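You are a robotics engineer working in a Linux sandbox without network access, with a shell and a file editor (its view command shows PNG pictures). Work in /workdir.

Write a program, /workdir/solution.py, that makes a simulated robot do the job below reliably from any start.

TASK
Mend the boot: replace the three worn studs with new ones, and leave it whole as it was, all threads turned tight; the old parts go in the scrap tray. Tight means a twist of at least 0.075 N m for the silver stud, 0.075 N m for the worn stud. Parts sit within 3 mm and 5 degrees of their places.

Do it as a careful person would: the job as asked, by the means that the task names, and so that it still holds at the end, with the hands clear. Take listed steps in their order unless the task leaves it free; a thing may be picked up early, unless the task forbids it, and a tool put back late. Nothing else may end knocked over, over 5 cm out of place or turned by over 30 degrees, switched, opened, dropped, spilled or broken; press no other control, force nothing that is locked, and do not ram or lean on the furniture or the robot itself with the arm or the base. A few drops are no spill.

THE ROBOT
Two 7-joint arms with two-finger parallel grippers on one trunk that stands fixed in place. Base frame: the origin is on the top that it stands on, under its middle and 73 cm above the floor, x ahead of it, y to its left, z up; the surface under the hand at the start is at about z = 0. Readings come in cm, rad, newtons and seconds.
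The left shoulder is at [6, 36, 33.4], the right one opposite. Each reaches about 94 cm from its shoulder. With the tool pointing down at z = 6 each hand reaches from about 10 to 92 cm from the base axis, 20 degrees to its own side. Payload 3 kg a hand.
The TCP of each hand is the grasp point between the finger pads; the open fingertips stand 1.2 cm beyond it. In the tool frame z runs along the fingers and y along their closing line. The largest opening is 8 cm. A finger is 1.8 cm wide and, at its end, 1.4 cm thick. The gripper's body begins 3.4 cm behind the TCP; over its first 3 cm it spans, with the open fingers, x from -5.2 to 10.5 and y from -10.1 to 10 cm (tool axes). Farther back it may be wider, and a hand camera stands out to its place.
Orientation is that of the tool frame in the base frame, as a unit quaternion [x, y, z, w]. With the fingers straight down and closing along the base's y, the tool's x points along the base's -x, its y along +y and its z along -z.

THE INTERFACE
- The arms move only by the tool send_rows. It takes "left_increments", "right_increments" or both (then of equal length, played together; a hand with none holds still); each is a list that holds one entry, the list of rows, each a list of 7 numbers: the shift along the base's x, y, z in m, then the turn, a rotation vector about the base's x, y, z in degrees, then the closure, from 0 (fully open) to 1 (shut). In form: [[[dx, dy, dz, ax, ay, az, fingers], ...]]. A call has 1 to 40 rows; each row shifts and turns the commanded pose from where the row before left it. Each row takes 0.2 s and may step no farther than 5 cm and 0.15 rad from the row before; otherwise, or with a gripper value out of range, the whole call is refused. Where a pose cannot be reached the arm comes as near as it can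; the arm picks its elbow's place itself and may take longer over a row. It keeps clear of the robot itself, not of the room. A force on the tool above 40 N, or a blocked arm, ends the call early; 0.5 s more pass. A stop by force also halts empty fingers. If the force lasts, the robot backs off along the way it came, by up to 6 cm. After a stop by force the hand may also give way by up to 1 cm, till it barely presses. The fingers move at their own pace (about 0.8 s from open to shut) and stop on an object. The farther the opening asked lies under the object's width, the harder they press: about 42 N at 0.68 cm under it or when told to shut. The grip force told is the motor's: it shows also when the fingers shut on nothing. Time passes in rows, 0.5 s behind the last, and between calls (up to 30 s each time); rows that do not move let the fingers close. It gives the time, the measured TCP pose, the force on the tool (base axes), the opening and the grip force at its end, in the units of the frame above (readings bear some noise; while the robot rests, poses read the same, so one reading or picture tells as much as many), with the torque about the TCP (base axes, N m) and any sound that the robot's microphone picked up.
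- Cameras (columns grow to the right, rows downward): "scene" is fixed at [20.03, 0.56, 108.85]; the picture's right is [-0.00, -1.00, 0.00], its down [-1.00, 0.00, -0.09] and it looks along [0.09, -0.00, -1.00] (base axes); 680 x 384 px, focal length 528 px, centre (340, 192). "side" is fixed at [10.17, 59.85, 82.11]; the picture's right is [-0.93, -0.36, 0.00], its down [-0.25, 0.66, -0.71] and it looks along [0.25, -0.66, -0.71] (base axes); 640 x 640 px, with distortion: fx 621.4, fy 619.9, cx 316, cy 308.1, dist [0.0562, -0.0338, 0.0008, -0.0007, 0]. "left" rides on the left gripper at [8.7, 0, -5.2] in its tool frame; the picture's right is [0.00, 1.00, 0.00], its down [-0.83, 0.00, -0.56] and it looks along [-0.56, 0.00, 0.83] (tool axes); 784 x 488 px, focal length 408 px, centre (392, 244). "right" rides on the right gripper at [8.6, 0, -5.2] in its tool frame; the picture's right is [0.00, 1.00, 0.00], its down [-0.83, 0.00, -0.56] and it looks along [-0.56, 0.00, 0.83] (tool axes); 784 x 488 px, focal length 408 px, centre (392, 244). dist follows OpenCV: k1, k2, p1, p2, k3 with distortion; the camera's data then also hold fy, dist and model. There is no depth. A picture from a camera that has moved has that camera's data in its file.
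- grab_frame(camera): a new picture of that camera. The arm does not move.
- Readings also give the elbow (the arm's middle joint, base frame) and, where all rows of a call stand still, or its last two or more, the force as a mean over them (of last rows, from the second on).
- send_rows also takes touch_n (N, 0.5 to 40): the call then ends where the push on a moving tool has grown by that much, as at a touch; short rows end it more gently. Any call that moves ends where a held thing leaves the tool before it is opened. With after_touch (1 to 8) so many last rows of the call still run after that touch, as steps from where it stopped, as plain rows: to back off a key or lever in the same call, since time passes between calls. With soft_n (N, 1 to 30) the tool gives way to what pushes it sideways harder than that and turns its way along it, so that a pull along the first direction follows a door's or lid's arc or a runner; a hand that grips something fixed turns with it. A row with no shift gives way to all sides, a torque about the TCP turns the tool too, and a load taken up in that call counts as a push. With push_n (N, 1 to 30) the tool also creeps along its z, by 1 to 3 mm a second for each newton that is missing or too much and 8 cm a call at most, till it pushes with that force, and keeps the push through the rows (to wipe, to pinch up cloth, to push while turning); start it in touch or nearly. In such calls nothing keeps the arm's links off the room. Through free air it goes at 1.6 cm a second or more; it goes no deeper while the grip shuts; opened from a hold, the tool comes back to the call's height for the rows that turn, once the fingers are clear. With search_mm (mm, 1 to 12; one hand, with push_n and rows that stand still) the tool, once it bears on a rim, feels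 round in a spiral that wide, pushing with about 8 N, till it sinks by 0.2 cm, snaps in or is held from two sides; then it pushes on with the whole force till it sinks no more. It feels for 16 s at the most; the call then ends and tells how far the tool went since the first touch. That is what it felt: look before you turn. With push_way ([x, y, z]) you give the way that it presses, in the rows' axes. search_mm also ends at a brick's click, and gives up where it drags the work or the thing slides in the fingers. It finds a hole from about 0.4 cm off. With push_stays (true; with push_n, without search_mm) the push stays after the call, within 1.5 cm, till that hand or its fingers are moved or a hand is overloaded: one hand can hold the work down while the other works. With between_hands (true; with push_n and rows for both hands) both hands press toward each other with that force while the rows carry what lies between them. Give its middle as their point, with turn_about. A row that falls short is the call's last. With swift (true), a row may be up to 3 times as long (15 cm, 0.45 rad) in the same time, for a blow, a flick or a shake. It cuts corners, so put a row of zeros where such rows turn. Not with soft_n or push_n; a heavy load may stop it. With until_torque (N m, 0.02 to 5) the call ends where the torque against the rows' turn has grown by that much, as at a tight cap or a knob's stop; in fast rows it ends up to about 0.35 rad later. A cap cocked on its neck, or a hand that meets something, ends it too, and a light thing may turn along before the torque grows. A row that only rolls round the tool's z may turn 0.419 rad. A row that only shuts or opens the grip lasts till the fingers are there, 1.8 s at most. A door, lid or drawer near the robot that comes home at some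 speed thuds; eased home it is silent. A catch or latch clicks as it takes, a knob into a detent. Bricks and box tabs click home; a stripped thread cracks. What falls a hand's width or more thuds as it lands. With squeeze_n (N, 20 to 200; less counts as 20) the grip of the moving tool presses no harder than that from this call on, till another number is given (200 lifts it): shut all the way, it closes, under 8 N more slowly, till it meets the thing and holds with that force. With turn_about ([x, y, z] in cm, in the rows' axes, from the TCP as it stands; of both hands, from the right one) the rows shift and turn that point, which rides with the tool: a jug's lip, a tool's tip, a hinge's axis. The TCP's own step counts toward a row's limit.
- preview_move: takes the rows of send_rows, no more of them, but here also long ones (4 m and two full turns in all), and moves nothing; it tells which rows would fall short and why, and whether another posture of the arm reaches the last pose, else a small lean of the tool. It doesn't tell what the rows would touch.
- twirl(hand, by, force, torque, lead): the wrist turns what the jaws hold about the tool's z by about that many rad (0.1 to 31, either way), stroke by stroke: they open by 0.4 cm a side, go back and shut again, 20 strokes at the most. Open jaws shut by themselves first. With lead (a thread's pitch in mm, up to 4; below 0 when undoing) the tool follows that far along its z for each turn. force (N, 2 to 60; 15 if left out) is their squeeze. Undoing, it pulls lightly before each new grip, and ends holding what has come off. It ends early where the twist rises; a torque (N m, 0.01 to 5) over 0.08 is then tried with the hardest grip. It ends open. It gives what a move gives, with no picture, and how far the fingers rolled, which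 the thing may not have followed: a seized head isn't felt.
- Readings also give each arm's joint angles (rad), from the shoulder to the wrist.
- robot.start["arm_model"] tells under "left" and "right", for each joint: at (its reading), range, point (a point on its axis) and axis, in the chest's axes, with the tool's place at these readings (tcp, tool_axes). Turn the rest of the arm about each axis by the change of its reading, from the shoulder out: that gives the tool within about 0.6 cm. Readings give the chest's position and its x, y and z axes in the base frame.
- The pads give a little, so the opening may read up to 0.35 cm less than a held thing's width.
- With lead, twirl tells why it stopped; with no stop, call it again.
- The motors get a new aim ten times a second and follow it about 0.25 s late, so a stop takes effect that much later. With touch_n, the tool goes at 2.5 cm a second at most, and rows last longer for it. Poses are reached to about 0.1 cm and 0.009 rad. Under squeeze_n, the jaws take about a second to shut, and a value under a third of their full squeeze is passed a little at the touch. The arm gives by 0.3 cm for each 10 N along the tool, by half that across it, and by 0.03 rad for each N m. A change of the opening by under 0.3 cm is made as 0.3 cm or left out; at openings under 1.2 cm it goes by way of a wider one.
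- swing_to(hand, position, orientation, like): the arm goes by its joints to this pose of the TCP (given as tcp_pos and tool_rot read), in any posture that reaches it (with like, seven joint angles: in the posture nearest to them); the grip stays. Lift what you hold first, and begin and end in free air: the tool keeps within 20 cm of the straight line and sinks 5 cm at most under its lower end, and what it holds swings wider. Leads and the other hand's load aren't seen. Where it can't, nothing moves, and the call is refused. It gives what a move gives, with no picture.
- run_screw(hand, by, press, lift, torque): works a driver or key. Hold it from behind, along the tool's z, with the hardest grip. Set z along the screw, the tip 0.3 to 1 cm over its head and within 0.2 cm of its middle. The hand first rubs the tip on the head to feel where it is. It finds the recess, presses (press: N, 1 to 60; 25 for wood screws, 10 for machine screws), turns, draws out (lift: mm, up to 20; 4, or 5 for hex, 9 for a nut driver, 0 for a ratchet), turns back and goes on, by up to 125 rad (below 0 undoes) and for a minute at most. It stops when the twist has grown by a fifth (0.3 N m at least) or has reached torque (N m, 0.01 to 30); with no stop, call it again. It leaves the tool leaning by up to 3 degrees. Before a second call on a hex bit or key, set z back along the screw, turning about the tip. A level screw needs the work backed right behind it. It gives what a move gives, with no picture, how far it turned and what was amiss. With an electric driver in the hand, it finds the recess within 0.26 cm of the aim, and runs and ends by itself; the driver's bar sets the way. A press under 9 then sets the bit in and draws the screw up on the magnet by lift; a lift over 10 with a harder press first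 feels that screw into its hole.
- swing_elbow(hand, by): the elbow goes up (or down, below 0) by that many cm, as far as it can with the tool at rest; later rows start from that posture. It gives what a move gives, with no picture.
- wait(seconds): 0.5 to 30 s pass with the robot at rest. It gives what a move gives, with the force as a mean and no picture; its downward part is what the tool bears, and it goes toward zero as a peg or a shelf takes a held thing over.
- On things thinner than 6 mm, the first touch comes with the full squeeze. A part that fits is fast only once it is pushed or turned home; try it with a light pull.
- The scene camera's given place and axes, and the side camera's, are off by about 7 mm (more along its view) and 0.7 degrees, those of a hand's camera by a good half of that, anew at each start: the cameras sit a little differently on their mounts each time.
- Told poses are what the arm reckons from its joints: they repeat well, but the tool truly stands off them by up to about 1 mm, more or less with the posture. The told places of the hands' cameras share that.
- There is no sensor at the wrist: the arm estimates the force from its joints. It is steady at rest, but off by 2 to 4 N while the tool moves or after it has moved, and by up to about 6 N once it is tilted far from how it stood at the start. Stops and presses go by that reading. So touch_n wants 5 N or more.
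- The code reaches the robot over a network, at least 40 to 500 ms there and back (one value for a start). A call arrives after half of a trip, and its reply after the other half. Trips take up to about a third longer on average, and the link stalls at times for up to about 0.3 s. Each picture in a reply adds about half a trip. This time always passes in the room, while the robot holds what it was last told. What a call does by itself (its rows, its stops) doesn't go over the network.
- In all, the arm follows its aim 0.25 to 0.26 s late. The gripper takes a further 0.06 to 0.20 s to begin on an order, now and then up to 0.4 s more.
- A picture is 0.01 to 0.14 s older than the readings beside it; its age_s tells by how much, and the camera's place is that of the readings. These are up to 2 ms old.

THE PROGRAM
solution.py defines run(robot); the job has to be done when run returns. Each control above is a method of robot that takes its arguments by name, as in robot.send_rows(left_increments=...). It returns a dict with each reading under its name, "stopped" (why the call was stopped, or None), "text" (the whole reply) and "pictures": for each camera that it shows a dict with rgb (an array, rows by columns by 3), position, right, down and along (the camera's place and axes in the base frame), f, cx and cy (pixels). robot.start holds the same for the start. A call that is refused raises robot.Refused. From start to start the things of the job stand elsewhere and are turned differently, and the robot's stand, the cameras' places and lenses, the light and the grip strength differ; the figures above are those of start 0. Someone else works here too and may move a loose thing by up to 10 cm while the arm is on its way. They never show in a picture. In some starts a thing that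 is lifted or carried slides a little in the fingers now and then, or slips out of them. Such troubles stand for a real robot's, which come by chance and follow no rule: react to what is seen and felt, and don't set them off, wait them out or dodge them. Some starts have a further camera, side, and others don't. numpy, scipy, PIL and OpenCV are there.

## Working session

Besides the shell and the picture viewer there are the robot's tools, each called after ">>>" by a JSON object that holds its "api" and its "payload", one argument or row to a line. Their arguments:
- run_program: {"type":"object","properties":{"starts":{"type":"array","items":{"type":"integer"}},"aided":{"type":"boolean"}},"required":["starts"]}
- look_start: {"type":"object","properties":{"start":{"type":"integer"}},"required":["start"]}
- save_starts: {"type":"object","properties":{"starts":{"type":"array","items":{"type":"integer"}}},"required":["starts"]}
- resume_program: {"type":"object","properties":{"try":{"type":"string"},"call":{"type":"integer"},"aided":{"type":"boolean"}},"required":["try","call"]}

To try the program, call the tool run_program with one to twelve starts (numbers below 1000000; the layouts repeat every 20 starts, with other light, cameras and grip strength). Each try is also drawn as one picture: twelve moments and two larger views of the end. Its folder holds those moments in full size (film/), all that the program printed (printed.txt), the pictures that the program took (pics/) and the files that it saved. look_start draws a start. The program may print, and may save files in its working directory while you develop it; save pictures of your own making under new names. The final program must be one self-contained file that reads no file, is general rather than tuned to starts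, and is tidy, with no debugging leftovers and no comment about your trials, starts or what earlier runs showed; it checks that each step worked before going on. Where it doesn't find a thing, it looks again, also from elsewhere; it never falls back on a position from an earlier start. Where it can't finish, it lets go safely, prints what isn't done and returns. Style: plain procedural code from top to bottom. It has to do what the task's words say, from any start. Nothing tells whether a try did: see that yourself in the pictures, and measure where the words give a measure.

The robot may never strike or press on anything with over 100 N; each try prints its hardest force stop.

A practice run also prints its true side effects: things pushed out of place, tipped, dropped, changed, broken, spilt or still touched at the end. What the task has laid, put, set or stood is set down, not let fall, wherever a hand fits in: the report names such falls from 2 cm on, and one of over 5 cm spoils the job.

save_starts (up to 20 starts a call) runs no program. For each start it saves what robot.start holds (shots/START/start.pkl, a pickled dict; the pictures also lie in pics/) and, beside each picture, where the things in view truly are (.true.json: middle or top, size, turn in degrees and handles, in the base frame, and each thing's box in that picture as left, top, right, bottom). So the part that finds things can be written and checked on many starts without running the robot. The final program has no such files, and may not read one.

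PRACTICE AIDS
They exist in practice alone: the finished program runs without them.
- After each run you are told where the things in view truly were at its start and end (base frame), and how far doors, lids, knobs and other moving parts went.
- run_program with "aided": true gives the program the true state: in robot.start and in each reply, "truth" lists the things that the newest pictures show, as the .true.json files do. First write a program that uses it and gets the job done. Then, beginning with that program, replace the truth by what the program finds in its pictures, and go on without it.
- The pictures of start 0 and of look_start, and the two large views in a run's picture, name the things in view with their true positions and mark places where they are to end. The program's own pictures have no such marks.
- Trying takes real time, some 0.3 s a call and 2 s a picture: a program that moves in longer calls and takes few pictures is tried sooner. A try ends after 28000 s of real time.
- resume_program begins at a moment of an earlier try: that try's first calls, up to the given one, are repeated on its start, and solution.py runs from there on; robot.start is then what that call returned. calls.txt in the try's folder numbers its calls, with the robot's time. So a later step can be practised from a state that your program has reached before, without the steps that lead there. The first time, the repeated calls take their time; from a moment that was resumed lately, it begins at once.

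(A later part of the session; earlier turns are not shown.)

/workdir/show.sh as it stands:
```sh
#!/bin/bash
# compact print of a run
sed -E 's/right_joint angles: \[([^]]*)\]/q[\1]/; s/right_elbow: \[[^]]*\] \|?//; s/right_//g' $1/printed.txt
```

>>> {"api": "run_program", "payload": {
  "starts": [11,10,7,2,5,8],
  "aided": true
}}

```text
start 11: the program ran to its end; ended at 66 s after 40 calls; force stops 0; side effects: none; picture: runs/007_start11/film.png
truly, at the start (base frame, cm): silver stud middle [32.4, -0.7, 17.3], turned -90.0 degrees; silver stud middle [27.0, -34.0, 3.0], turned -90.0 degrees; silver stud middle [33.0, -34.0, 3.0], turned -90.0 degrees; silver stud middle [37.5, -13.3, 17.3], turned -90.0 degrees; silver stud middle [32.3, -19.1, 17.3], turned -90.0 degrees; silver stud middle [39.0, -34.0, 3.0], turned -90.0 degrees; worn stud middle [36.7, -0.7, 17.0], turned -90.0 degrees; worn stud middle [31.6, -13.3, 17.0], turned -90.0 degrees; worn stud middle [37.4, -19.1, 17.0], turned -90.0 degrees; scrap tray top [32.0, 14.5, 1.6], turned -90.0 degrees; mounted football boot middle [34.5, -10.4, 9.0], turned -90.0 degrees; football boot leaflet middle [64.1, -12.4, 13.3], turned -90.0 degrees; scrap tray middle [32.0, 14.5, 2.5], turned -90.0 degrees; red work board middle [35.0, -10.5, 1.2], turned -90.0 degrees
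truly, at the end (base frame, cm): silver stud middle [32.4, -0.7, 17.3], turned -90.0 degrees; silver stud middle [27.0, -34.0, 3.0], turned -90.0 degrees; silver stud middle [33.0, -34.0, 3.0], turned -90.0 degrees; silver stud middle [37.5, -13.3, 17.3], turned -90.0 degrees; silver stud middle [32.3, -19.1, 17.3], turned -90.0 degrees; silver stud middle [39.0, -34.0, 3.0], turned -90.0 degrees; worn stud middle [36.7, -0.7, 17.0], turned -90.0 degrees; worn stud middle [31.6, -13.3, 17.0], turned -90.0 degrees; worn stud middle [37.4, -19.1, 17.0], turned -90.0 degrees; scrap tray top [32.0, 14.5, 1.6], turned -90.0 degrees; mounted football boot middle [34.5, -10.4, 9.0], turned -90.0 degrees; red work board middle [35.0, -10.5, 1.2], turned -90.0 degrees; football boot leaflet middle [64.1, -12.4, 13.3], turned -90.0 degrees; scrap tray middle [32.0, 14.5, 2.5], turned -90.0 degrees
 -> [ 34.56 -13.3   23.32] rot err [-0.22 -0.18  0.05] None t 32.9 F [0.4, 0.3, -0.5] w 8.01 q [0.607, 0.332, 0.365, 1.899, 0.257, 1.192, 0.841]
go left [ 31.6 -13.3  22. ] -> [ 31.61 -13.28  21.97] rot err [ 0.32  0.   -0.16] None t 36.9 F [0.9, -1.2, -0.4] w 8.01 q [0.581, 0.19, 0.52, 2.164, -0.133, 0.822, -0.387]
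go left [ 31.6 -13.3  22. ] -> [ 31.6  -13.36  22.03] rot err [ 0.34 -0.23  0.23] None t 40.8 F [-0.6, -0.9, -0.2] w 8.01 q [0.721, 0.178, 0.379, 2.164, -0.096, 0.819, 1.164]
go left [ 31.6 -13.3  22. ] -> [ 31.58 -13.34  22.06] rot err [-0.24 -0.41 -0.16] None t 45.4 F [-0.3, -0.9, -1.2] w 8.01 q [2.395, 0.784, -1.44, 2.108, 0.895, 1.107, 2.072]
go left [ 27. -34.  24.] -> [ 28.24 -28.45  23.43] rot err [ 0.31 -0.08  7.98] None t 48.0 F [0.8, -0.1, 0.2] w 8.01 q [2.091, 0.894, -1.166, 1.567, 0.846, 1.264, 1.972]
go left [ 27.  -34.    8.5] -> [ 28.23 -28.44  23.44] rot err [ 0.11 -0.2   7.98] None t 50.4 F [0.1, -0.7, 0.2] w 3.03 q [2.093, 0.894, -1.168, 1.569, 0.846, 1.26, 1.972]
go left [ 27.  -34.    8.5] -> [ 28.23 -28.44  23.44] rot err [  0.21  -0.12 -52.02] None t 52.2 F [0.2, -0.7, 0.1] w 3.03 q [2.093, 0.894, -1.168, 1.569, 0.846, 1.26, 1.972]
go left [ 27.  -34.    4.5] -> [ 28.23 -28.44  23.44] rot err [  0.21  -0.12 -52.02] None t 54.1 F [0.2, -0.7, 0.3] w 3.03 q [2.093, 0.894, -1.168, 1.569, 0.846, 1.26, 1.972]
   |clock: 57.0 | left_tcp_pos: [28.28, -28.46, 22.83] | left_tool_rot: [-0.559, 0.829, 0.0, 0.002] | left_wrist_force: [0.6, 0.1, 0.2] | left_wrist_torque: [0.11, -0.05, -0.04] | left_width: 3.03 | left_finger_force: 0.1 | left_joint angles: [1.993, 0.761, -0.974, 1.592, 0.668, 1.157, 2.054] | left_elbow: [1.88, 10.29, 53.09] | left joints allow a turn about the tool's z of: [6.109, 0.0]
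   |clock: 58.8 | left_tcp_pos: [28.26, -28.46, 22.92] | left_tool_rot: [-0.559, 0.829, 0.0, 0.002] | left_wrist_force: [0.9, 0.0, -0.8] | left_wrist_torque: [0.16, 0.02, -0.1] | left_width: 0.0 | left_finger_force: 38.3 | left_joint angles: [1.993, 0.759, -0.976, 1.59, 0.667, 1.159, 2.054] | left_elbow: [1.88, 10.29, 53.09] | left joints allow a turn about the tool's z of: [6.109, 0.0]
[]
go left [ 28.26 -28.46  42.92] -> [ 28.25 -28.46  25.67] rot err [  0.16   0.04 -45.21] None t 61.4 F [0.2, -0.6, 0.2] w 0.0 q [2.124, 0.939, -1.265, 1.541, 0.909, 1.346, 2.068]
[]
go left [ 31.6 -13.3  23. ] -> [ 31.59 -13.25  22.99] rot err [-0.23  0.23  0.  ] None t 65.0 F [0.8, -1.3, -1.8] w 0.0 q [2.349, 0.553, -1.344, 2.128, 0.665, 0.99, 0.637]
[]

start 10: the program ran to its end; ended at 62 s after 40 calls; force stops 0; side effects: none; picture: runs/007_start10/film.png
truly, at the start (base frame, cm): silver stud middle [32.4, 14.3, 17.3], turned -90.0 degrees; silver stud middle [27.0, -19.0, 3.0], turned -90.0 degrees; silver stud middle [33.0, -19.0, 3.0], turned -90.0 degrees; silver stud middle [37.5, 1.7, 17.3], turned -90.0 degrees; silver stud middle [32.3, -4.1, 17.3], turned -90.0 degrees; silver stud middle [39.0, -19.0, 3.0], turned -90.0 degrees; worn stud middle [36.7, 14.3, 17.0], turned -90.0 degrees; worn stud middle [31.6, 1.7, 17.0], turned -90.0 degrees; worn stud middle [37.4, -4.1, 17.0], turned -90.0 degrees; scrap tray top [32.0, 29.5, 1.6], turned -90.0 degrees; football boot leaflet middle [62.5, 4.8, 13.3], turned -89.0 degrees; mounted football boot middle [34.5, 4.6, 9.0], turned -90.0 degrees; scrap tray middle [32.0, 29.5, 2.5], turned -90.0 degrees; red work board middle [35.0, 4.5, 1.2], turned -90.0 degrees
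truly, at the end (base frame, cm): silver stud middle [32.4, 14.3, 17.3], turned -90.0 degrees; silver stud middle [27.0, -19.0, 3.0], turned -90.0 degrees; silver stud middle [33.0, -19.0, 3.0], turned -90.0 degrees; silver stud middle [37.6, 1.7, 17.3], turned -90.0 degrees; silver stud middle [32.4, -4.1, 17.3], turned -90.0 degrees; silver stud middle [39.0, -19.0, 3.0], turned -90.0 degrees; worn stud middle [36.7, 14.3, 17.0], turned -90.0 degrees; worn stud middle [31.7, 1.7, 17.0], turned -90.0 degrees; worn stud middle [37.5, -4.1, 17.0], turned -90.0 degrees; scrap tray top [32.0, 29.5, 1.6], turned -90.0 degrees; mounted football boot middle [34.6, 4.5, 9.0], turned -90.0 degrees; red work board middle [35.0, 4.5, 1.2], turned -90.0 degrees; football boot leaflet middle [62.5, 4.8, 13.3], turned -89.0 degrees; scrap tray middle [32.0, 29.5, 2.5], turned -90.0 degrees
  1.71 23.41] rot err [-0.02  0.41 -0.11] None t 30.1 F [-0.7, 1.5, -1.7] w 8.0 q [0.335, 0.014, 0.429, 2.295, 0.319, 1.183, 0.588]
go left [31.6  1.7 22. ] -> [31.59  1.77 21.88] rot err [-0.32 -0.   -0.  ] None t 33.9 F [0.8, -0.2, -0.2] w 8.0 q [0.485, -0.204, 0.454, 2.604, 0.138, 0.723, -0.745]
go left [31.6  1.7 22. ] -> [31.6   1.67 22.02] rot err [ 0.   -0.11  0.11] None t 37.8 F [0.2, -0.5, -0.9] w 8.0 q [0.304, -0.225, 0.641, 2.595, 0.199, 0.737, 0.785]
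go left [31.6  1.7 22. ] -> [31.61  1.61 22.04] rot err [-0.16  0.    0.  ] None t 41.7 F [-0.1, 0.6, -1.3] w 8.0 q [-0.239, -0.457, 1.194, 2.567, 0.583, 0.843, 2.073]
go left [ 27. -19.  24.] -> [ 27.02 -18.97  24.05] rot err [-0.06  0.1  -0.1 ] None t 44.3 F [1.5, 1.4, 0.7] w 8.0 q [-0.778, -0.66, 1.834, 1.983, 0.733, 1.091, 1.772]
go left [ 27.  -19.    8.5] -> [ 27.07 -19.02   8.45] rot err [ 0.06 -0.1  -0.1 ] None t 46.6 F [0.2, 1.1, -0.6] w 3.02 q [-0.979, -0.874, 2.138, 1.995, 0.998, 0.876, 1.637]
go left [ 27.  -19.    8.5] -> [ 26.99 -19.01   8.49] rot err [  0.1   -0.06 -35.51] None t 48.9 F [1.5, 0.1, -0.9] w 3.02 q [-0.981, -0.867, 2.142, 1.997, 0.99, 0.873, 2.072]
go left [ 27.  -19.    4.5] -> [ 26.99 -19.     8.5 ] rot err [  0.1   -0.06 -35.59] None t 50.5 F [1.4, 0.0, -0.9] w 3.02 q [-0.981, -0.867, 2.142, 1.997, 0.99, 0.873, 2.07]
   |clock: 53.0 | left_tcp_pos: [26.89, -19.05, 6.91] | left_tool_rot: [-0.672, 0.741, 0.0, 0.001] | left_wrist_force: [-0.7, 0.8, 1.0] | left_wrist_torque: [-0.02, 0.13, -0.04] | left_width: 3.02 | left_finger_force: 0.2 | left_joint angles: [-1.021, -0.871, 2.197, 1.99, 0.988, 0.834, 2.072] | left_elbow: [-2.59, 9.2, 49.99] | left joints allow a turn about the tool's z of: [6.109, 0.0]
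   |clock: 54.8 | left_tcp_pos: [26.91, -19.04, 6.99] | left_tool_rot: [-0.672, 0.741, 0.0, 0.001] | left_wrist_force: [-0.4, 0.8, 0.9] | left_wrist_torque: [0.01, 0.05, -0.06] | left_width: 0.0 | left_finger_force: 37.4 | left_joint angles: [-1.019, -0.869, 2.196, 1.99, 0.986, 0.836, 2.072] | left_elbow: [-2.59, 9.31, 50.11] | left joints allow a turn about the tool's z of: [6.109, 0.0]
[('s', [27.0, -19.0, 3.0], -90.0, 0)]
go left [ 26.91 -19.04  26.99] -> [ 26.9  -19.08   7.4 ] rot err [  0.1   -0.06 -35.11] None t 57.0 F [-0.9, 1.7, 0.1] w 0.0 q [-0.998, -0.881, 2.168, 1.99, 1.002, 0.855, 2.073]
[]
go left [31.6  1.7 23. ] -> [31.7   1.74 22.99] rot err [-0.23  0.34  0.  ] None t 61.0 F [-0.2, -0.2, -0.8] w 0.0 q [-0.129, -0.403, 1.072, 2.567, 0.489, 0.84, 0.564]
[]

start 7: the program ran to its end; ended at 53 s after 40 calls; force stops 0; side effects: none; picture: runs/007_start7/film.png
truly, at the start (base frame, cm): silver stud middle [32.3, 4.3, 17.3], turned -90.0 degrees; silver stud middle [27.0, -29.0, 3.0], turned -90.0 degrees; silver stud middle [33.0, -29.0, 3.0], turned -90.0 degrees; silver stud middle [37.5, -8.3, 17.3], turned -90.0 degrees; silver stud middle [32.3, -14.1, 17.3], turned -90.0 degrees; worn stud middle [36.6, 4.3, 17.0], turned -90.0 degrees; worn stud middle [31.6, -8.3, 17.0], turned -90.0 degrees; worn stud middle [37.4, -14.1, 17.0], turned -90.0 degrees; scrap tray top [32.0, 19.5, 1.6], turned -90.0 degrees; football boot leaflet middle [62.8, -2.4, 13.3], turned -89.0 degrees; mounted football boot middle [34.5, -5.4, 9.0], turned -90.0 degrees
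truly, at the end (base frame, cm): silver stud middle [32.3, 4.3, 17.3], turned -90.0 degrees; silver stud middle [27.0, -29.0, 3.0], turned -90.0 degrees; silver stud middle [33.0, -29.0, 3.0], turned -90.0 degrees; silver stud middle [37.5, -8.3, 17.3], turned -90.0 degrees; silver stud middle [32.3, -14.1, 17.3], turned -90.0 degrees; silver stud middle [39.0, -29.0, 3.0], turned -90.0 degrees; worn stud middle [36.6, 4.3, 17.0], turned -90.0 degrees; worn stud middle [31.6, -8.3, 17.0], turned -90.0 degrees; worn stud middle [37.4, -14.1, 17.0], turned -90.0 degrees; scrap tray top [32.0, 19.5, 1.6], turned -90.0 degrees; mounted football boot middle [34.5, -5.4, 9.0], turned -90.0 degrees; red work board middle [35.0, -5.5, 1.2], turned -90.0 degrees; football boot leaflet middle [62.8, -2.4, 13.3], turned -89.0 degrees; scrap tray middle [32.0, 19.5, 2.5], turned -90.0 degrees
 0.637]
go left [34.56 -8.3  23.34] -> [34.59 -8.39 23.36] rot err [0.05 0.07 0.22] None t 25.7 F [-1.2, 2.3, 0.8] w 8.0 q [0.429, 0.232, 0.483, 2.046, 0.258, 1.173, 0.787]
go left [31.6 -8.3 22. ] -> [31.65 -8.19 22.09] rot err [ 0.08 -0.08 -0.4 ] None t 29.0 F [-0.1, 0.3, 0.3] w 8.0 q [0.431, 0.054, 0.616, 2.327, -0.049, 0.771, -0.496]
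go left [31.6 -8.3 22. ] -> [31.65 -8.29 21.94] rot err [-0.34 -0.34  0.23] None t 32.3 F [0.0, 0.6, 0.0] w 8.0 q [0.49, 0.054, 0.557, 2.332, -0.047, 0.756, 1.086]
go left [31.6 -8.3 22. ] -> [31.58 -8.32 21.93] rot err [-0.32  0.32  0.32] None t 38.1 F [0.5, -0.1, -0.1] w 8.0 q [2.503, 0.709, -1.538, 2.265, 0.859, 1.047, 2.028]
go left [ 27. -29.  24.] -> [ 27.05 -28.99  24.02] rot err [ 0.03 -0.51 -0.16] None t 40.1 F [-1.0, 0.5, 0.3] w 8.0 q [2.093, 0.852, -1.127, 1.567, 0.794, 1.239, 1.874]
go left [ 27.  -29.    8.5] -> [ 27.01 -29.    23.54] rot err [-0.28 -0.43 -0.67] None t 41.7 F [-1.0, 0.5, 0.6] w 2.97 q [2.091, 0.853, -1.121, 1.574, 0.799, 1.225, 1.862]
go left [ 27.  -29.    8.5] -> [ 27.01 -29.    23.54] rot err [ -0.03  -0.54 -60.67] None t 42.7 F [-1.0, 0.5, 0.6] w 2.97 q [2.091, 0.853, -1.121, 1.574, 0.799, 1.225, 1.862]
go left [ 27.  -29.    4.5] -> [ 27.01 -29.    23.54] rot err [ -0.03  -0.54 -60.67] None t 43.7 F [-1.0, 0.5, 0.7] w 2.97 q [2.091, 0.853, -1.121, 1.574, 0.799, 1.225, 1.862]
   |clock: 46.6 | left_tcp_pos: [27.03, -29.0, 22.3] | left_tool_rot: [-0.498, 0.867, -0.002, 0.002] | left_wrist_force: [0.0, 0.6, 0.4] | left_wrist_torque: [-0.05, -0.02, 0.07] | left_width: 2.97 | left_finger_force: 0.0 | left_joint angles: [1.803, 0.621, -0.668, 1.614, 0.422, 1.052, 2.058] | left_elbow: [5.5, 11.8, 55.3] | left joints allow a turn about the tool's z of: [6.109, 0.0]
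   |clock: 48.1 | left_tcp_pos: [27.05, -29.0, 22.39] | left_tool_rot: [-0.498, 0.867, -0.002, 0.002] | left_wrist_force: [0.2, 0.5, 0.0] | left_wrist_torque: [-0.05, 0.07, 0.08] | left_width: 0.0 | left_finger_force: 35.6 | left_joint angles: [1.803, 0.62, -0.668, 1.613, 0.421, 1.054, 2.059] | left_elbow: [5.5, 11.81, 55.42] | left joints allow a turn about the tool's z of: [6.109, 0.0]
[]
go left [ 27.05 -29.    42.39] -> [ 27.02 -28.97  27.06] rot err [  0.09  -0.32 -46.26] None t 49.6 F [-0.7, 0.3, -0.7] w 0.0 q [2.149, 0.939, -1.29, 1.522, 0.908, 1.372, 2.073]
[]
go left [31.6 -8.3 23. ] -> [31.6  -8.31 22.94] rot err [ 0.11  0.34 -0.11] None t 52.4 F [-0.1, 0.1, -0.2] w 0.0 q [2.517, 0.513, -1.522, 2.276, 0.649, 0.955, 0.583]
[]

start 2: the program ran to its end; ended at 47 s after 40 calls; force stops 0; side effects: none; picture: runs/007_start2/film.png
truly, at the start (base frame, cm): silver stud middle [32.3, 9.3, 17.3], turned -90.0 degrees; silver stud middle [27.0, -24.0, 3.0], turned -90.0 degrees; silver stud middle [33.0, -24.0, 3.0], turned -90.0 degrees; silver stud middle [37.5, -3.3, 17.3], turned -90.0 degrees; silver stud middle [32.3, -9.1, 17.3], turned -90.0 degrees; silver stud middle [39.0, -24.0, 3.0], turned -90.0 degrees; worn stud middle [36.6, 9.3, 17.0], turned -90.0 degrees; worn stud middle [31.6, -3.3, 17.0], turned -90.0 degrees; worn stud middle [37.4, -9.1, 17.0], turned -90.0 degrees; scrap tray top [32.0, 24.5, 1.6], turned -90.0 degrees; football boot leaflet middle [63.3, 6.2, 13.3], turned -89.0 degrees; scrap tray middle [32.0, 24.5, 2.5], turned -90.0 degrees
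truly, at the end (base frame, cm): silver stud middle [32.3, 9.3, 17.3], turned -90.0 degrees; silver stud middle [27.0, -24.0, 3.0], turned -90.0 degrees; silver stud middle [33.0, -24.0, 3.0], turned -90.0 degrees; silver stud middle [37.5, -3.3, 17.3], turned -90.0 degrees; silver stud middle [32.3, -9.1, 17.3], turned -90.0 degrees; silver stud middle [39.0, -24.0, 3.0], turned -90.0 degrees; worn stud middle [36.6, 9.3, 17.0], turned -90.0 degrees; worn stud middle [31.6, -3.3, 17.0], turned -90.0 degrees; worn stud middle [37.4, -9.1, 17.0], turned -90.0 degrees; scrap tray top [32.0, 24.5, 1.6], turned -90.0 degrees; mounted football boot middle [34.5, -0.4, 9.0], turned -90.0 degrees; red work board middle [35.0, -0.5, 1.2], turned -90.0 degrees; scrap tray middle [32.0, 24.5, 2.5], turned -90.0 degrees; football boot leaflet middle [63.3, 6.2, 13.3], turned -89.0 degrees
.3  23.36] rot err [-0.19 -0.18 -0.31] None t 24.3 F [-0.8, 1.1, 3.5] w 8.01 q [0.349, 0.117, 0.492, 2.183, 0.29, 1.164, 0.684]
go left [31.6 -3.3 22. ] -> [31.62 -3.31 22.1 ] rot err [ 0.16  0.   -0.16] None t 27.4 F [-0.3, -0.4, -0.5] w 8.01 q [0.422, -0.08, 0.572, 2.464, 0.061, 0.749, -0.623]
go left [31.6 -3.3 22. ] -> [31.6  -3.27 21.97] rot err [-0.23  0.11  0.34] None t 30.5 F [0.3, -1.2, -0.8] w 8.01 q [0.349, -0.086, 0.646, 2.471, 0.08, 0.737, 0.939]
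go left [31.6 -3.3 22. ] -> [31.58 -3.27 21.99] rot err [0.16 0.32 0.  ] None t 33.7 F [-2.3, 0.2, 0.2] w 8.01 q [-0.473, -0.522, 1.452, 2.424, 0.679, 0.913, 2.073]
go left [ 27. -24.  24.] -> [ 27.06 -23.99  23.91] rot err [ 0.13 -0.45 -0.1 ] None t 35.5 F [-0.8, 0.8, 0.2] w 8.01 q [-0.906, -0.771, 1.918, 1.789, 0.785, 1.169, 1.806]
go left [ 27.  -24.    8.5] -> [ 27.02 -24.01   8.65] rot err [-0.37  0.18 -0.1 ] None t 37.7 F [-1.2, 0.9, 0.3] w 3.04 q [-1.244, -0.777, 2.421, 1.841, 0.71, 0.798, 1.843]
go left [ 27.  -24.    8.5] -> [ 27.02 -23.96   8.59] rot err [ -0.42  -0.03 -46.83] None t 39.0 F [-0.9, -0.3, 0.7] w 3.04 q [-1.208, -0.801, 2.375, 1.838, 0.757, 0.815, 2.049]
go left [ 27.  -24.    4.5] -> [ 27.02 -23.97   8.49] rot err [ -0.42  -0.03 -46.01] None t 39.8 F [-0.6, 0.2, 0.0] w 3.04 q [-1.206, -0.805, 2.374, 1.838, 0.763, 0.815, 2.063]
   |clock: 42.0 | left_tcp_pos: [26.98, -23.98, 6.83] | left_tool_rot: [-0.602, 0.799, -0.002, -0.003] | left_wrist_force: [-1.4, 1.1, 2.1] | left_wrist_torque: [0.03, -0.13, 0.17] | left_width: 3.04 | left_finger_force: 0.1 | left_joint angles: [-1.189, -0.86, 2.356, 1.824, 0.831, 0.817, 2.028] | left_elbow: [1.0, 8.09, 49.6] | left joints allow a turn about the tool's z of: [5.934, 0.0]
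   |clock: 43.4 | left_tcp_pos: [27.0, -23.98, 6.99] | left_tool_rot: [-0.602, 0.799, -0.002, -0.003] | left_wrist_force: [-2.2, 0.1, 2.4] | left_wrist_torque: [0.07, -0.19, 0.17] | left_width: 0.0 | left_finger_force: 32.4 | left_joint angles: [-1.204, -0.845, 2.377, 1.827, 0.805, 0.806, 2.042] | left_elbow: [1.51, 8.19, 50.0] | left joints allow a turn about the tool's z of: [5.934, 0.0]
[('s', [27.0, -24.0, 3.0], -90.0, 0)]
go left [ 27.   -23.98  26.99] -> [ 27.02 -23.97   7.5 ] rot err [ -0.38  -0.19 -44.7 ] None t 44.3 F [-1.1, 1.3, 1.4] w 0.0 q [-1.196, -0.838, 2.365, 1.831, 0.803, 0.815, 2.063]
[]
go left [31.6 -3.3 23. ] -> [31.58 -3.28 23.03] rot err [ 0.   -0.11  0.  ] None t 47.0 F [0.1, -0.8, 0.9] w 0.0 q [-0.255, -0.271, 1.25, 2.45, 0.354, 0.81, 0.733]
[]

start 5: the program ran to its end; ended at 62 s after 40 calls; force stops 0; side effects: none; picture: runs/007_start5/film.png
truly, at the start (base frame, cm): silver stud middle [32.3, 4.3, 17.3], turned -90.0 degrees; silver stud middle [27.0, -29.0, 3.0], turned -90.0 degrees; silver stud middle [33.0, -29.0, 3.0], turned -90.0 degrees; silver stud middle [37.5, -8.3, 17.3], turned -90.0 degrees; silver stud middle [32.3, -14.1, 17.3], turned -90.0 degrees; silver stud middle [39.0, -29.0, 3.0], turned -90.0 degrees; worn stud middle [36.6, 4.3, 17.0], turned -90.0 degrees; worn stud middle [31.6, -8.3, 17.0], turned -90.0 degrees; worn stud middle [37.4, -14.1, 17.0], turned -90.0 degrees; scrap tray top [32.0, 19.5, 1.6], turned -90.0 degrees; football boot leaflet middle [63.5, -0.9, 13.3], turned -88.0 degrees
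truly, at the end (base frame, cm): silver stud middle [32.3, 4.3, 17.3], turned -90.0 degrees; silver stud middle [27.0, -29.0, 3.0], turned -90.0 degrees; silver stud middle [33.0, -29.0, 3.0], turned -90.0 degrees; silver stud middle [37.5, -8.3, 17.3], turned -90.0 degrees; silver stud middle [32.3, -14.1, 17.3], turned -90.0 degrees; silver stud middle [39.0, -29.0, 3.0], turned -90.0 degrees; worn stud middle [36.6, 4.3, 17.0], turned -90.0 degrees; worn stud middle [31.6, -8.3, 17.0], turned -90.0 degrees; worn stud middle [37.4, -14.1, 17.0], turned -90.0 degrees; scrap tray top [32.0, 19.5, 1.6], turned -90.0 degrees; mounted football boot middle [34.5, -5.4, 9.0], turned -90.0 degrees; red work board middle [35.0, -5.5, 1.2], turned -90.0 degrees; scrap tray middle [32.0, 19.5, 2.5], turned -90.0 degrees; football boot leaflet middle [63.5, -0.9, 13.3], turned -88.0 degrees
6] rot err [0.14 0.29 0.09] None t 30.4 F [-0.8, 1.1, 1.9] w 8.0 q [0.417, 0.236, 0.497, 2.044, 0.251, 1.178, 0.791]
go left [31.6 -8.3 22. ] -> [31.68 -8.31 22.06] rot err [-0.    0.16 -0.16] None t 34.1 F [0.3, 0.7, 0.3] w 8.0 q [0.415, 0.059, 0.632, 2.323, -0.047, 0.771, -0.494]
go left [31.6 -8.3 22. ] -> [31.59 -8.3  22.06] rot err [-0.23 -0.11  0.34] None t 37.8 F [-0.6, 0.0, 1.8] w 8.0 q [0.478, 0.052, 0.571, 2.328, -0.042, 0.764, 1.08]
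go left [31.6 -8.3 22. ] -> [31.58 -8.31 22.04] rot err [ 0.16 -0.   -0.16] None t 43.9 F [0.1, 1.0, 1.7] w 8.0 q [2.506, 0.691, -1.536, 2.265, 0.833, 1.037, 2.037]
go left [ 27. -29.  24.] -> [ 26.99 -28.96  24.03] rot err [ 0.23  0.53 -0.1 ] None t 46.4 F [-1.0, 0.6, 0.1] w 8.0 q [2.091, 0.867, -1.143, 1.555, 0.82, 1.269, 1.864]
go left [ 27.  -29.    8.5] -> [ 26.99 -29.    22.96] rot err [ 0.14  0.21 -0.1 ] None t 48.4 F [-0.4, 0.8, 0.2] w 3.05 q [2.101, 0.892, -1.15, 1.567, 0.846, 1.251, 1.852]
go left [ 27.  -29.    8.5] -> [ 26.99 -28.99  22.96] rot err [  0.02   0.27 -60.1 ] None t 49.8 F [-0.4, 0.8, 0.2] w 3.05 q [2.101, 0.892, -1.15, 1.567, 0.846, 1.253, 1.852]
go left [ 27.  -29.    4.5] -> [ 26.99 -29.    22.96] rot err [  0.02   0.27 -60.1 ] None t 51.3 F [-0.4, 0.8, 0.2] w 3.05 q [2.101, 0.892, -1.15, 1.567, 0.846, 1.253, 1.852]
   |clock: 54.4 | left_tcp_pos: [27.04, -28.98, 21.56] | left_tool_rot: [-0.499, 0.866, 0.001, 0.0] | left_wrist_force: [-0.2, 0.7, 1.1] | left_wrist_torque: [-0.1, 0.13, 0.14] | left_width: 3.05 | left_finger_force: 0.0 | left_joint angles: [1.772, 0.62, -0.628, 1.618, 0.408, 1.04, 2.066] | left_elbow: [6.01, 11.68, 55.29] | left joints allow a turn about the tool's z of: [6.109, 0.0] | head pan, tilt: [0.044, 1.091]
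   |clock: 56.0 | left_tcp_pos: [27.02, -28.96, 21.63] | left_tool_rot: [-0.499, 0.866, 0.001, 0.0] | left_wrist_force: [-0.3, 0.8, 0.7] | left_wrist_torque: [-0.11, 0.14, 0.13] | left_width: 0.0 | left_finger_force: 29.3 | left_joint angles: [1.772, 0.618, -0.628, 1.618, 0.408, 1.042, 2.068] | left_elbow: [6.01, 11.68, 55.29] | left joints allow a turn about the tool's z of: [6.109, 0.0] | head pan, tilt: [0.044, 1.091]
[]
go left [ 27.02 -28.96  41.63] -> [ 26.98 -29.01  26.36] rot err [ -0.16  -0.04 -46.1 ] None t 58.1 F [0.6, 0.1, 1.2] w 0.0 q [2.147, 0.942, -1.283, 1.531, 0.92, 1.361, 2.07]
[]
go left [31.6 -8.3 23. ] -> [31.6  -8.24 22.86] rot err [ 0.11 -0.23 -0.23] None t 61.4 F [-0.4, 1.2, 0.9] w 0.0 q [2.522, 0.503, -1.522, 2.283, 0.635, 0.937, 0.593]
[]

start 8: the program ran to its end; ended at 53 s after 40 calls; force stops 0; side effects: none; picture: runs/007_start8/film.png
truly, at the start (base frame, cm): silver stud middle [32.3, 4.3, 17.3], turned -90.0 degrees; silver stud middle [27.0, -29.0, 3.0], turned -90.0 degrees; silver stud middle [33.0, -29.0, 3.0], turned -90.0 degrees; silver stud middle [37.5, -8.3, 17.3], turned -90.0 degrees; silver stud middle [32.3, -14.1, 17.3], turned -90.0 degrees; silver stud middle [39.0, -29.0, 3.0], turned -90.0 degrees; worn stud middle [36.6, 4.3, 17.0], turned -90.0 degrees; worn stud middle [31.6, -8.3, 17.0], turned -90.0 degrees; worn stud middle [37.4, -14.1, 17.0], turned -90.0 degrees; scrap tray top [32.0, 19.5, 1.6], turned -90.0 degrees; mounted football boot middle [34.5, -5.4, 9.0], turned -90.0 degrees
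truly, at the end (base frame, cm): silver stud middle [32.3, 4.3, 17.3], turned -90.0 degrees; silver stud middle [27.0, -29.0, 3.0], turned -90.0 degrees; silver stud middle [33.0, -29.0, 3.0], turned -90.0 degrees; silver stud middle [37.5, -8.3, 17.3], turned -90.0 degrees; silver stud middle [32.3, -14.1, 17.3], turned -90.0 degrees; silver stud middle [39.0, -29.0, 3.0], turned -90.0 degrees; worn stud middle [36.6, 4.3, 17.0], turned -90.0 degrees; worn stud middle [31.6, -8.3, 17.0], turned -90.0 degrees; worn stud middle [37.4, -14.1, 17.0], turned -90.0 degrees; scrap tray top [32.0, 19.5, 1.6], turned -90.0 degrees; mounted football boot middle [34.5, -5.4, 9.0], turned -90.0 degrees; red work board middle [35.0, -5.5, 1.2], turned -90.0 degrees; football boot leaflet middle [63.7, -9.5, 13.3], turned -89.0 degrees; scrap tray middle [32.0, 19.5, 2.5], turned -90.0 degrees

go left [34.56 -8.3  23.34] -> [34.51 -8.32 23.31] rot err [ 0.3  -0.04  0.29] None t 25.6 F [0.9, 1.6, 2.0] w 7.99 q [0.431, 0.232, 0.483, 2.049, 0.253, 1.173, 0.791]
go left [31.6 -8.3 22. ] -> [31.73 -8.22 21.98] rot err [-0.16  0.49 -0.4 ] None t 28.8 F [-0.9, -0.1, 1.8] w 7.99 q [0.426, 0.059, 0.616, 2.325, -0.037, 0.77, -0.508]
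go left [31.6 -8.3 22. ] -> [31.55 -8.41 22.05] rot err [0.23 0.23 0.23] None t 32.0 F [-1.1, -0.6, -1.8] w 7.99 q [0.496, 0.059, 0.555, 2.32, -0.044, 0.778, 1.082]
go left [31.6 -8.3 22. ] -> [31.56 -8.24 22.02] rot err [ 0.32 -0.    0.  ] None t 37.8 F [-0.8, 1.4, 1.1] w 7.99 q [2.506, 0.719, -1.543, 2.262, 0.853, 1.056, 2.028]
go left [ 27. -29.  24.] -> [ 26.98 -29.03  23.97] rot err [-0.16  0.04 -0.41] None t 40.0 F [0.9, -0.6, 0.1] w 7.99 q [2.089, 0.846, -1.121, 1.569, 0.798, 1.236, 1.869]
go left [ 27.  -29.    8.5] -> [ 27.   -29.02  23.61] rot err [-0.1  -0.06 -0.41] None t 41.6 F [1.1, -1.2, 2.1] w 2.97 q [2.094, 0.864, -1.134, 1.569, 0.817, 1.243, 1.861]
go left [ 27.  -29.    8.5] -> [ 27.   -29.02  23.61] rot err [ -0.06  -0.1  -60.41] None t 42.7 F [1.1, -1.2, 2.0] w 2.97 q [2.094, 0.864, -1.134, 1.569, 0.817, 1.243, 1.861]
go left [ 27.  -29.    4.5] -> [ 27.   -29.02  23.61] rot err [ -0.06  -0.1  -60.41] None t 43.7 F [1.1, -1.2, 2.0] w 2.97 q [2.094, 0.864, -1.134, 1.569, 0.817, 1.243, 1.861]
   |clock: 46.6 | left_tcp_pos: [27.01, -29.02, 22.36] | left_tool_rot: [-0.497, 0.868, -0.001, 0.0] | left_wrist_force: [0.2, 0.9, 1.2] | left_wrist_torque: [-0.03, 0.09, -0.06] | left_width: 2.97 | left_finger_force: 0.1 | left_joint angles: [1.782, 0.611, -0.639, 1.616, 0.407, 1.049, 2.065] | left_elbow: [5.89, 12.0, 55.52] | left joints allow a turn about the tool's z of: [6.109, 0.0]
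   |clock: 48.5 | left_tcp_pos: [27.02, -29.0, 22.45] | left_tool_rot: [-0.497, 0.868, -0.001, 0.0] | left_wrist_force: [0.5, -0.3, 0.9] | left_wrist_torque: [0.09, 0.09, -0.05] | left_width: 0.0 | left_finger_force: 37.1 | left_joint angles: [1.782, 0.609, -0.641, 1.614, 0.405, 1.051, 2.065] | left_elbow: [5.89, 12.0, 55.52] | left joints allow a turn about the tool's z of: [6.109, 0.0]
[]
go left [ 27.02 -29.    42.45] -> [ 27.   -29.02  27.25] rot err [ -0.38  -0.19 -46.1 ] None t 49.9 F [0.2, 0.6, -0.4] w 0.0 q [2.154, 0.944, -1.302, 1.524, 0.925, 1.377, 2.07]
[]
go left [31.6 -8.3 23. ] -> [31.57 -8.26 22.9 ] rot err [-0.11 -0.23 -0.34] None t 52.8 F [-0.2, -1.7, 0.0] w 0.0 q [2.529, 0.534, -1.532, 2.281, 0.672, 0.953, 0.565]
[]
```

```bash
cd /workdir; ls runs; ls -la --time-style=full-iso runs/*/data.pkl; ./show.sh runs/007_start11 | cut -c1-330
```

```text
002_start0
003_start0
004_start0
005_start0
006_start0
007_start10
007_start11
007_start2
007_start5
007_start7
007_start8
-rw-r--r-- 1 agent agent 17253195 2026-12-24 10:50:54.999705073 +0000 runs/007_start10/data.pkl
-rw-r--r-- 1 agent agent 17253319 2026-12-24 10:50:52.479705073 +0000 runs/007_start11/data.pkl
-rw-r--r-- 1 agent agent 17252430 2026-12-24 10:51:06.103705073 +0000 runs/007_start2/data.pkl
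-rw-r--r-- 1 agent agent 17252430 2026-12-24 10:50:51.315705073 +0000 runs/007_start5/data.pkl
-rw-r--r-- 1 agent agent 17252287 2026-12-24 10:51:08.447705073 +0000 runs/007_start7/data.pkl
-rw-r--r-- 1 agent agent 17253042 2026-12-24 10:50:41.071705073 +0000 runs/007_start8/data.pkl
go left [55 38 52] -> [55.02 38.07 52.06] rot err [-0.23  0.   -0.11] None t 2.6 F [0.0, 0.0, -1.3] w 8.01 q [0.222, -0.213, -0.232, 1.815, -0.045, 1.534, -0.003]
go right [35 -5 40] -> [34.92 -5.05 40.03] rot err [-0.32  0.04  0.17] None t 5.8 F [-1.6, 1.5, 0.1] w 8.01 q [0.127, -0.297, 0.524, 2.136, 0.339, 1.566, 0.553]
go right [ 34.56 -13.3   23.34] -> [ 34.65 -13.35  23.3 ] rot err [ 0.58 -0.04 -0.01] None t 8.7 F [-0.5, -0.3, 0.4] w 8.01 q [0.091, -0.213, 0.464, 2.519, 0.339, 1.216, 0.342]
go right [ 31.6 -13.3  22. ] -> [ 31.6  -13.26  21.96] rot err [-0.23  0.11 -0.46] None t 11.0 F [0.6, 0.8, 0.3] w 8.01 q [0.175, -0.538, 0.614, 2.84, 0.419, 0.805, 0.428]
go right [ 31.6 -13.3  22. ] -> [ 31.65 -13.32  22.  ] rot err [ 0.41 -0.08 -0.16] None t 15.0 F [-1.2, -1.3, -1.6] w 8.01 q [0.475, -0.478, 0.279, 2.859, 0.194, 0.747, -0.984]
go right [ 31.6 -13.3  22. ] -> [ 31.58 -13.25  22.02] rot err [0.11 0.11 0.11] None t 19.0 F [0.6, 0.0, -1.2] w 8.01 q [0.735, -0.459, -0.01, 2.857, -0.002, 0.744, -2.416]
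go right [ 35 -20  40] -> [ 35.03 -19.97  40.01] rot err [ 0.23  0.11 -0.23] None t 24.8 F [-1.8, 2.4, -1.3] w 8.01 q [0.084, -0.775, 0.328, 2.548, 0.237, 1.347, 0.272]
go right [ 55 -38  52] -> [ 55.06 -37.99  51.99] rot err [0.34 0.23 0.46] None t 27.4 F [-1.3, 1.8, -0.7] w 8.01 q [-0.112, -0.202, 0.059, 1.813, 0.017, 1.536, -0.059]
go left [40  5 40] -> [39.97  4.95 39.92] rot err [0.11 0.   0.  ] None t 30.4 F [1.3, -0.4, -0.9] w 8.01 q [0.485, -0.314, 0.23, 2.225, 0.075, 1.225, 0.679]
go left [ 34.56 -13.3   23.34] -> [ 34.56 -13.3   23.32] rot err [-0.22 -0.18  0.05] None t 32.9 F [0.4, 0.3, -0.5] w 8.01 q [0.607, 0.332, 0.365, 1.899, 0.257, 1.192, 0.841]
go left [ 31.6 -13.3  22. ] -> [ 31.61 -13.28  21.97] rot err [ 0.32  0.   -0.16] None t 36.9 F [0.9, -1.2, -0.4] w 8.01 q [0.581, 0.19, 0.52, 2.164, -0.133, 0.822, -0.387]
go left [ 31.6 -13.3  22. ] -> [ 31.6  -13.36  22.03] rot err [ 0.34 -0.23  0.23] None t 40.8 F [-0.6, -0.9, -0.2] w 8.01 q [0.721, 0.178, 0.379, 2.164, -0.096, 0.819, 1.164]
go left [ 31.6 -13.3  22. ] -> [ 31.58 -13.34  22.06] rot err [-0.24 -0.41 -0.16] None t 45.4 F [-0.3, -0.9, -1.2] w 8.01 q [2.395, 0.784, -1.44, 2.108, 0.895, 1.107, 2.072]
go left [ 27. -34.  24.] -> [ 28.24 -28.45  23.43] rot err [ 0.31 -0.08  7.98] None t 48.0 F [0.8, -0.1, 0.2] w 8.01 q [2.091, 0.894, -1.166, 1.567, 0.846, 1.264, 1.972]
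go left [ 27.  -34.    8.5] -> [ 28.23 -28.44  23.44] rot err [ 0.11 -0.2   7.98] None t 50.4 F [0.1, -0.7, 0.2] w 3.03 q [2.093, 0.894, -1.168, 1.569, 0.846, 1.26, 1.972]
go left [ 27.  -34.    8.5] -> [ 28.23 -28.44  23.44] rot err [  0.21  -0.12 -52.02] None t 52.2 F [0.2, -0.7, 0.1] w 3.03 q [2.093, 0.894, -1.168, 1.569, 0.846, 1.26, 1.972]
go left [ 27.  -34.    4.5] -> [ 28.23 -28.44  23.44] rot err [  0.21  -0.12 -52.02] None t 54.1 F [0.2, -0.7, 0.3] w 3.03 q [2.093, 0.894, -1.168, 1.569, 0.846, 1.26, 1.972]
   |clock: 57.0 | left_tcp_pos: [28.28, -28.46, 22.83] | left_tool_rot: [-0.559, 0.829, 0.0, 0.002] | left_wrist_force: [0.6, 0.1, 0.2] | left_wrist_torque: [0.11, -0.05, -0.04] | left_width: 3.03 | left_finger_force: 0.1 | left_joint angles: [1.993, 0.761, -0.974, 1.592, 0.668, 1.157, 2.054] | left_elbow: [1.88, 10.29, 53.09] |
   |clock: 58.8 | left_tcp_pos: [28.26, -28.46, 22.92] | left_tool_rot: [-0.559, 0.829, 0.0, 0.002] | left_wrist_force: [0.9, 0.0, -0.8] | left_wrist_torque: [0.16, 0.02, -0.1] | left_width: 0.0 | left_finger_force: 38.3 | left_joint angles: [1.993, 0.759, -0.976, 1.59, 0.667, 1.159, 2.054] | left_elbow: [1.88, 10.29, 53.09] | l
[]
go left [ 28.26 -28.46  42.92] -> [ 28.25 -28.46  25.67] rot err [  0.16   0.04 -45.21] None t 61.4 F [0.2, -0.6, 0.2] w 0.0 q [2.124, 0.939, -1.265, 1.541, 0.909, 1.346, 2.068]
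[]
go left [ 31.6 -13.3  23. ] -> [ 31.59 -13.25  22.99] rot err [-0.23  0.23  0.  ] None t 65.0 F [0.8, -1.3, -1.8] w 0.0 q [2.349, 0.553, -1.344, 2.128, 0.665, 0.99, 0.637]
[]
```

```bash
cd /workdir; python3 - <<'EOF'
import pickle,cv2,numpy as np
rows=[]
for s in (11,10,7,2,5,8):
    D=pickle.load(open(f'runs/007_start{s}/data.pkl','rb'))
    rows.append(np.hstack([cv2.resize(D[i]['pic']['rgb'][:,:,::-1],None,fx=.5,fy=.5,interpolation=cv2.INTER_AREA) for i in (0,1,6,10)]))
cv2.imwrite('tmp/a.png',np.vstack(rows))
EOF
```

```text
(no output)
```

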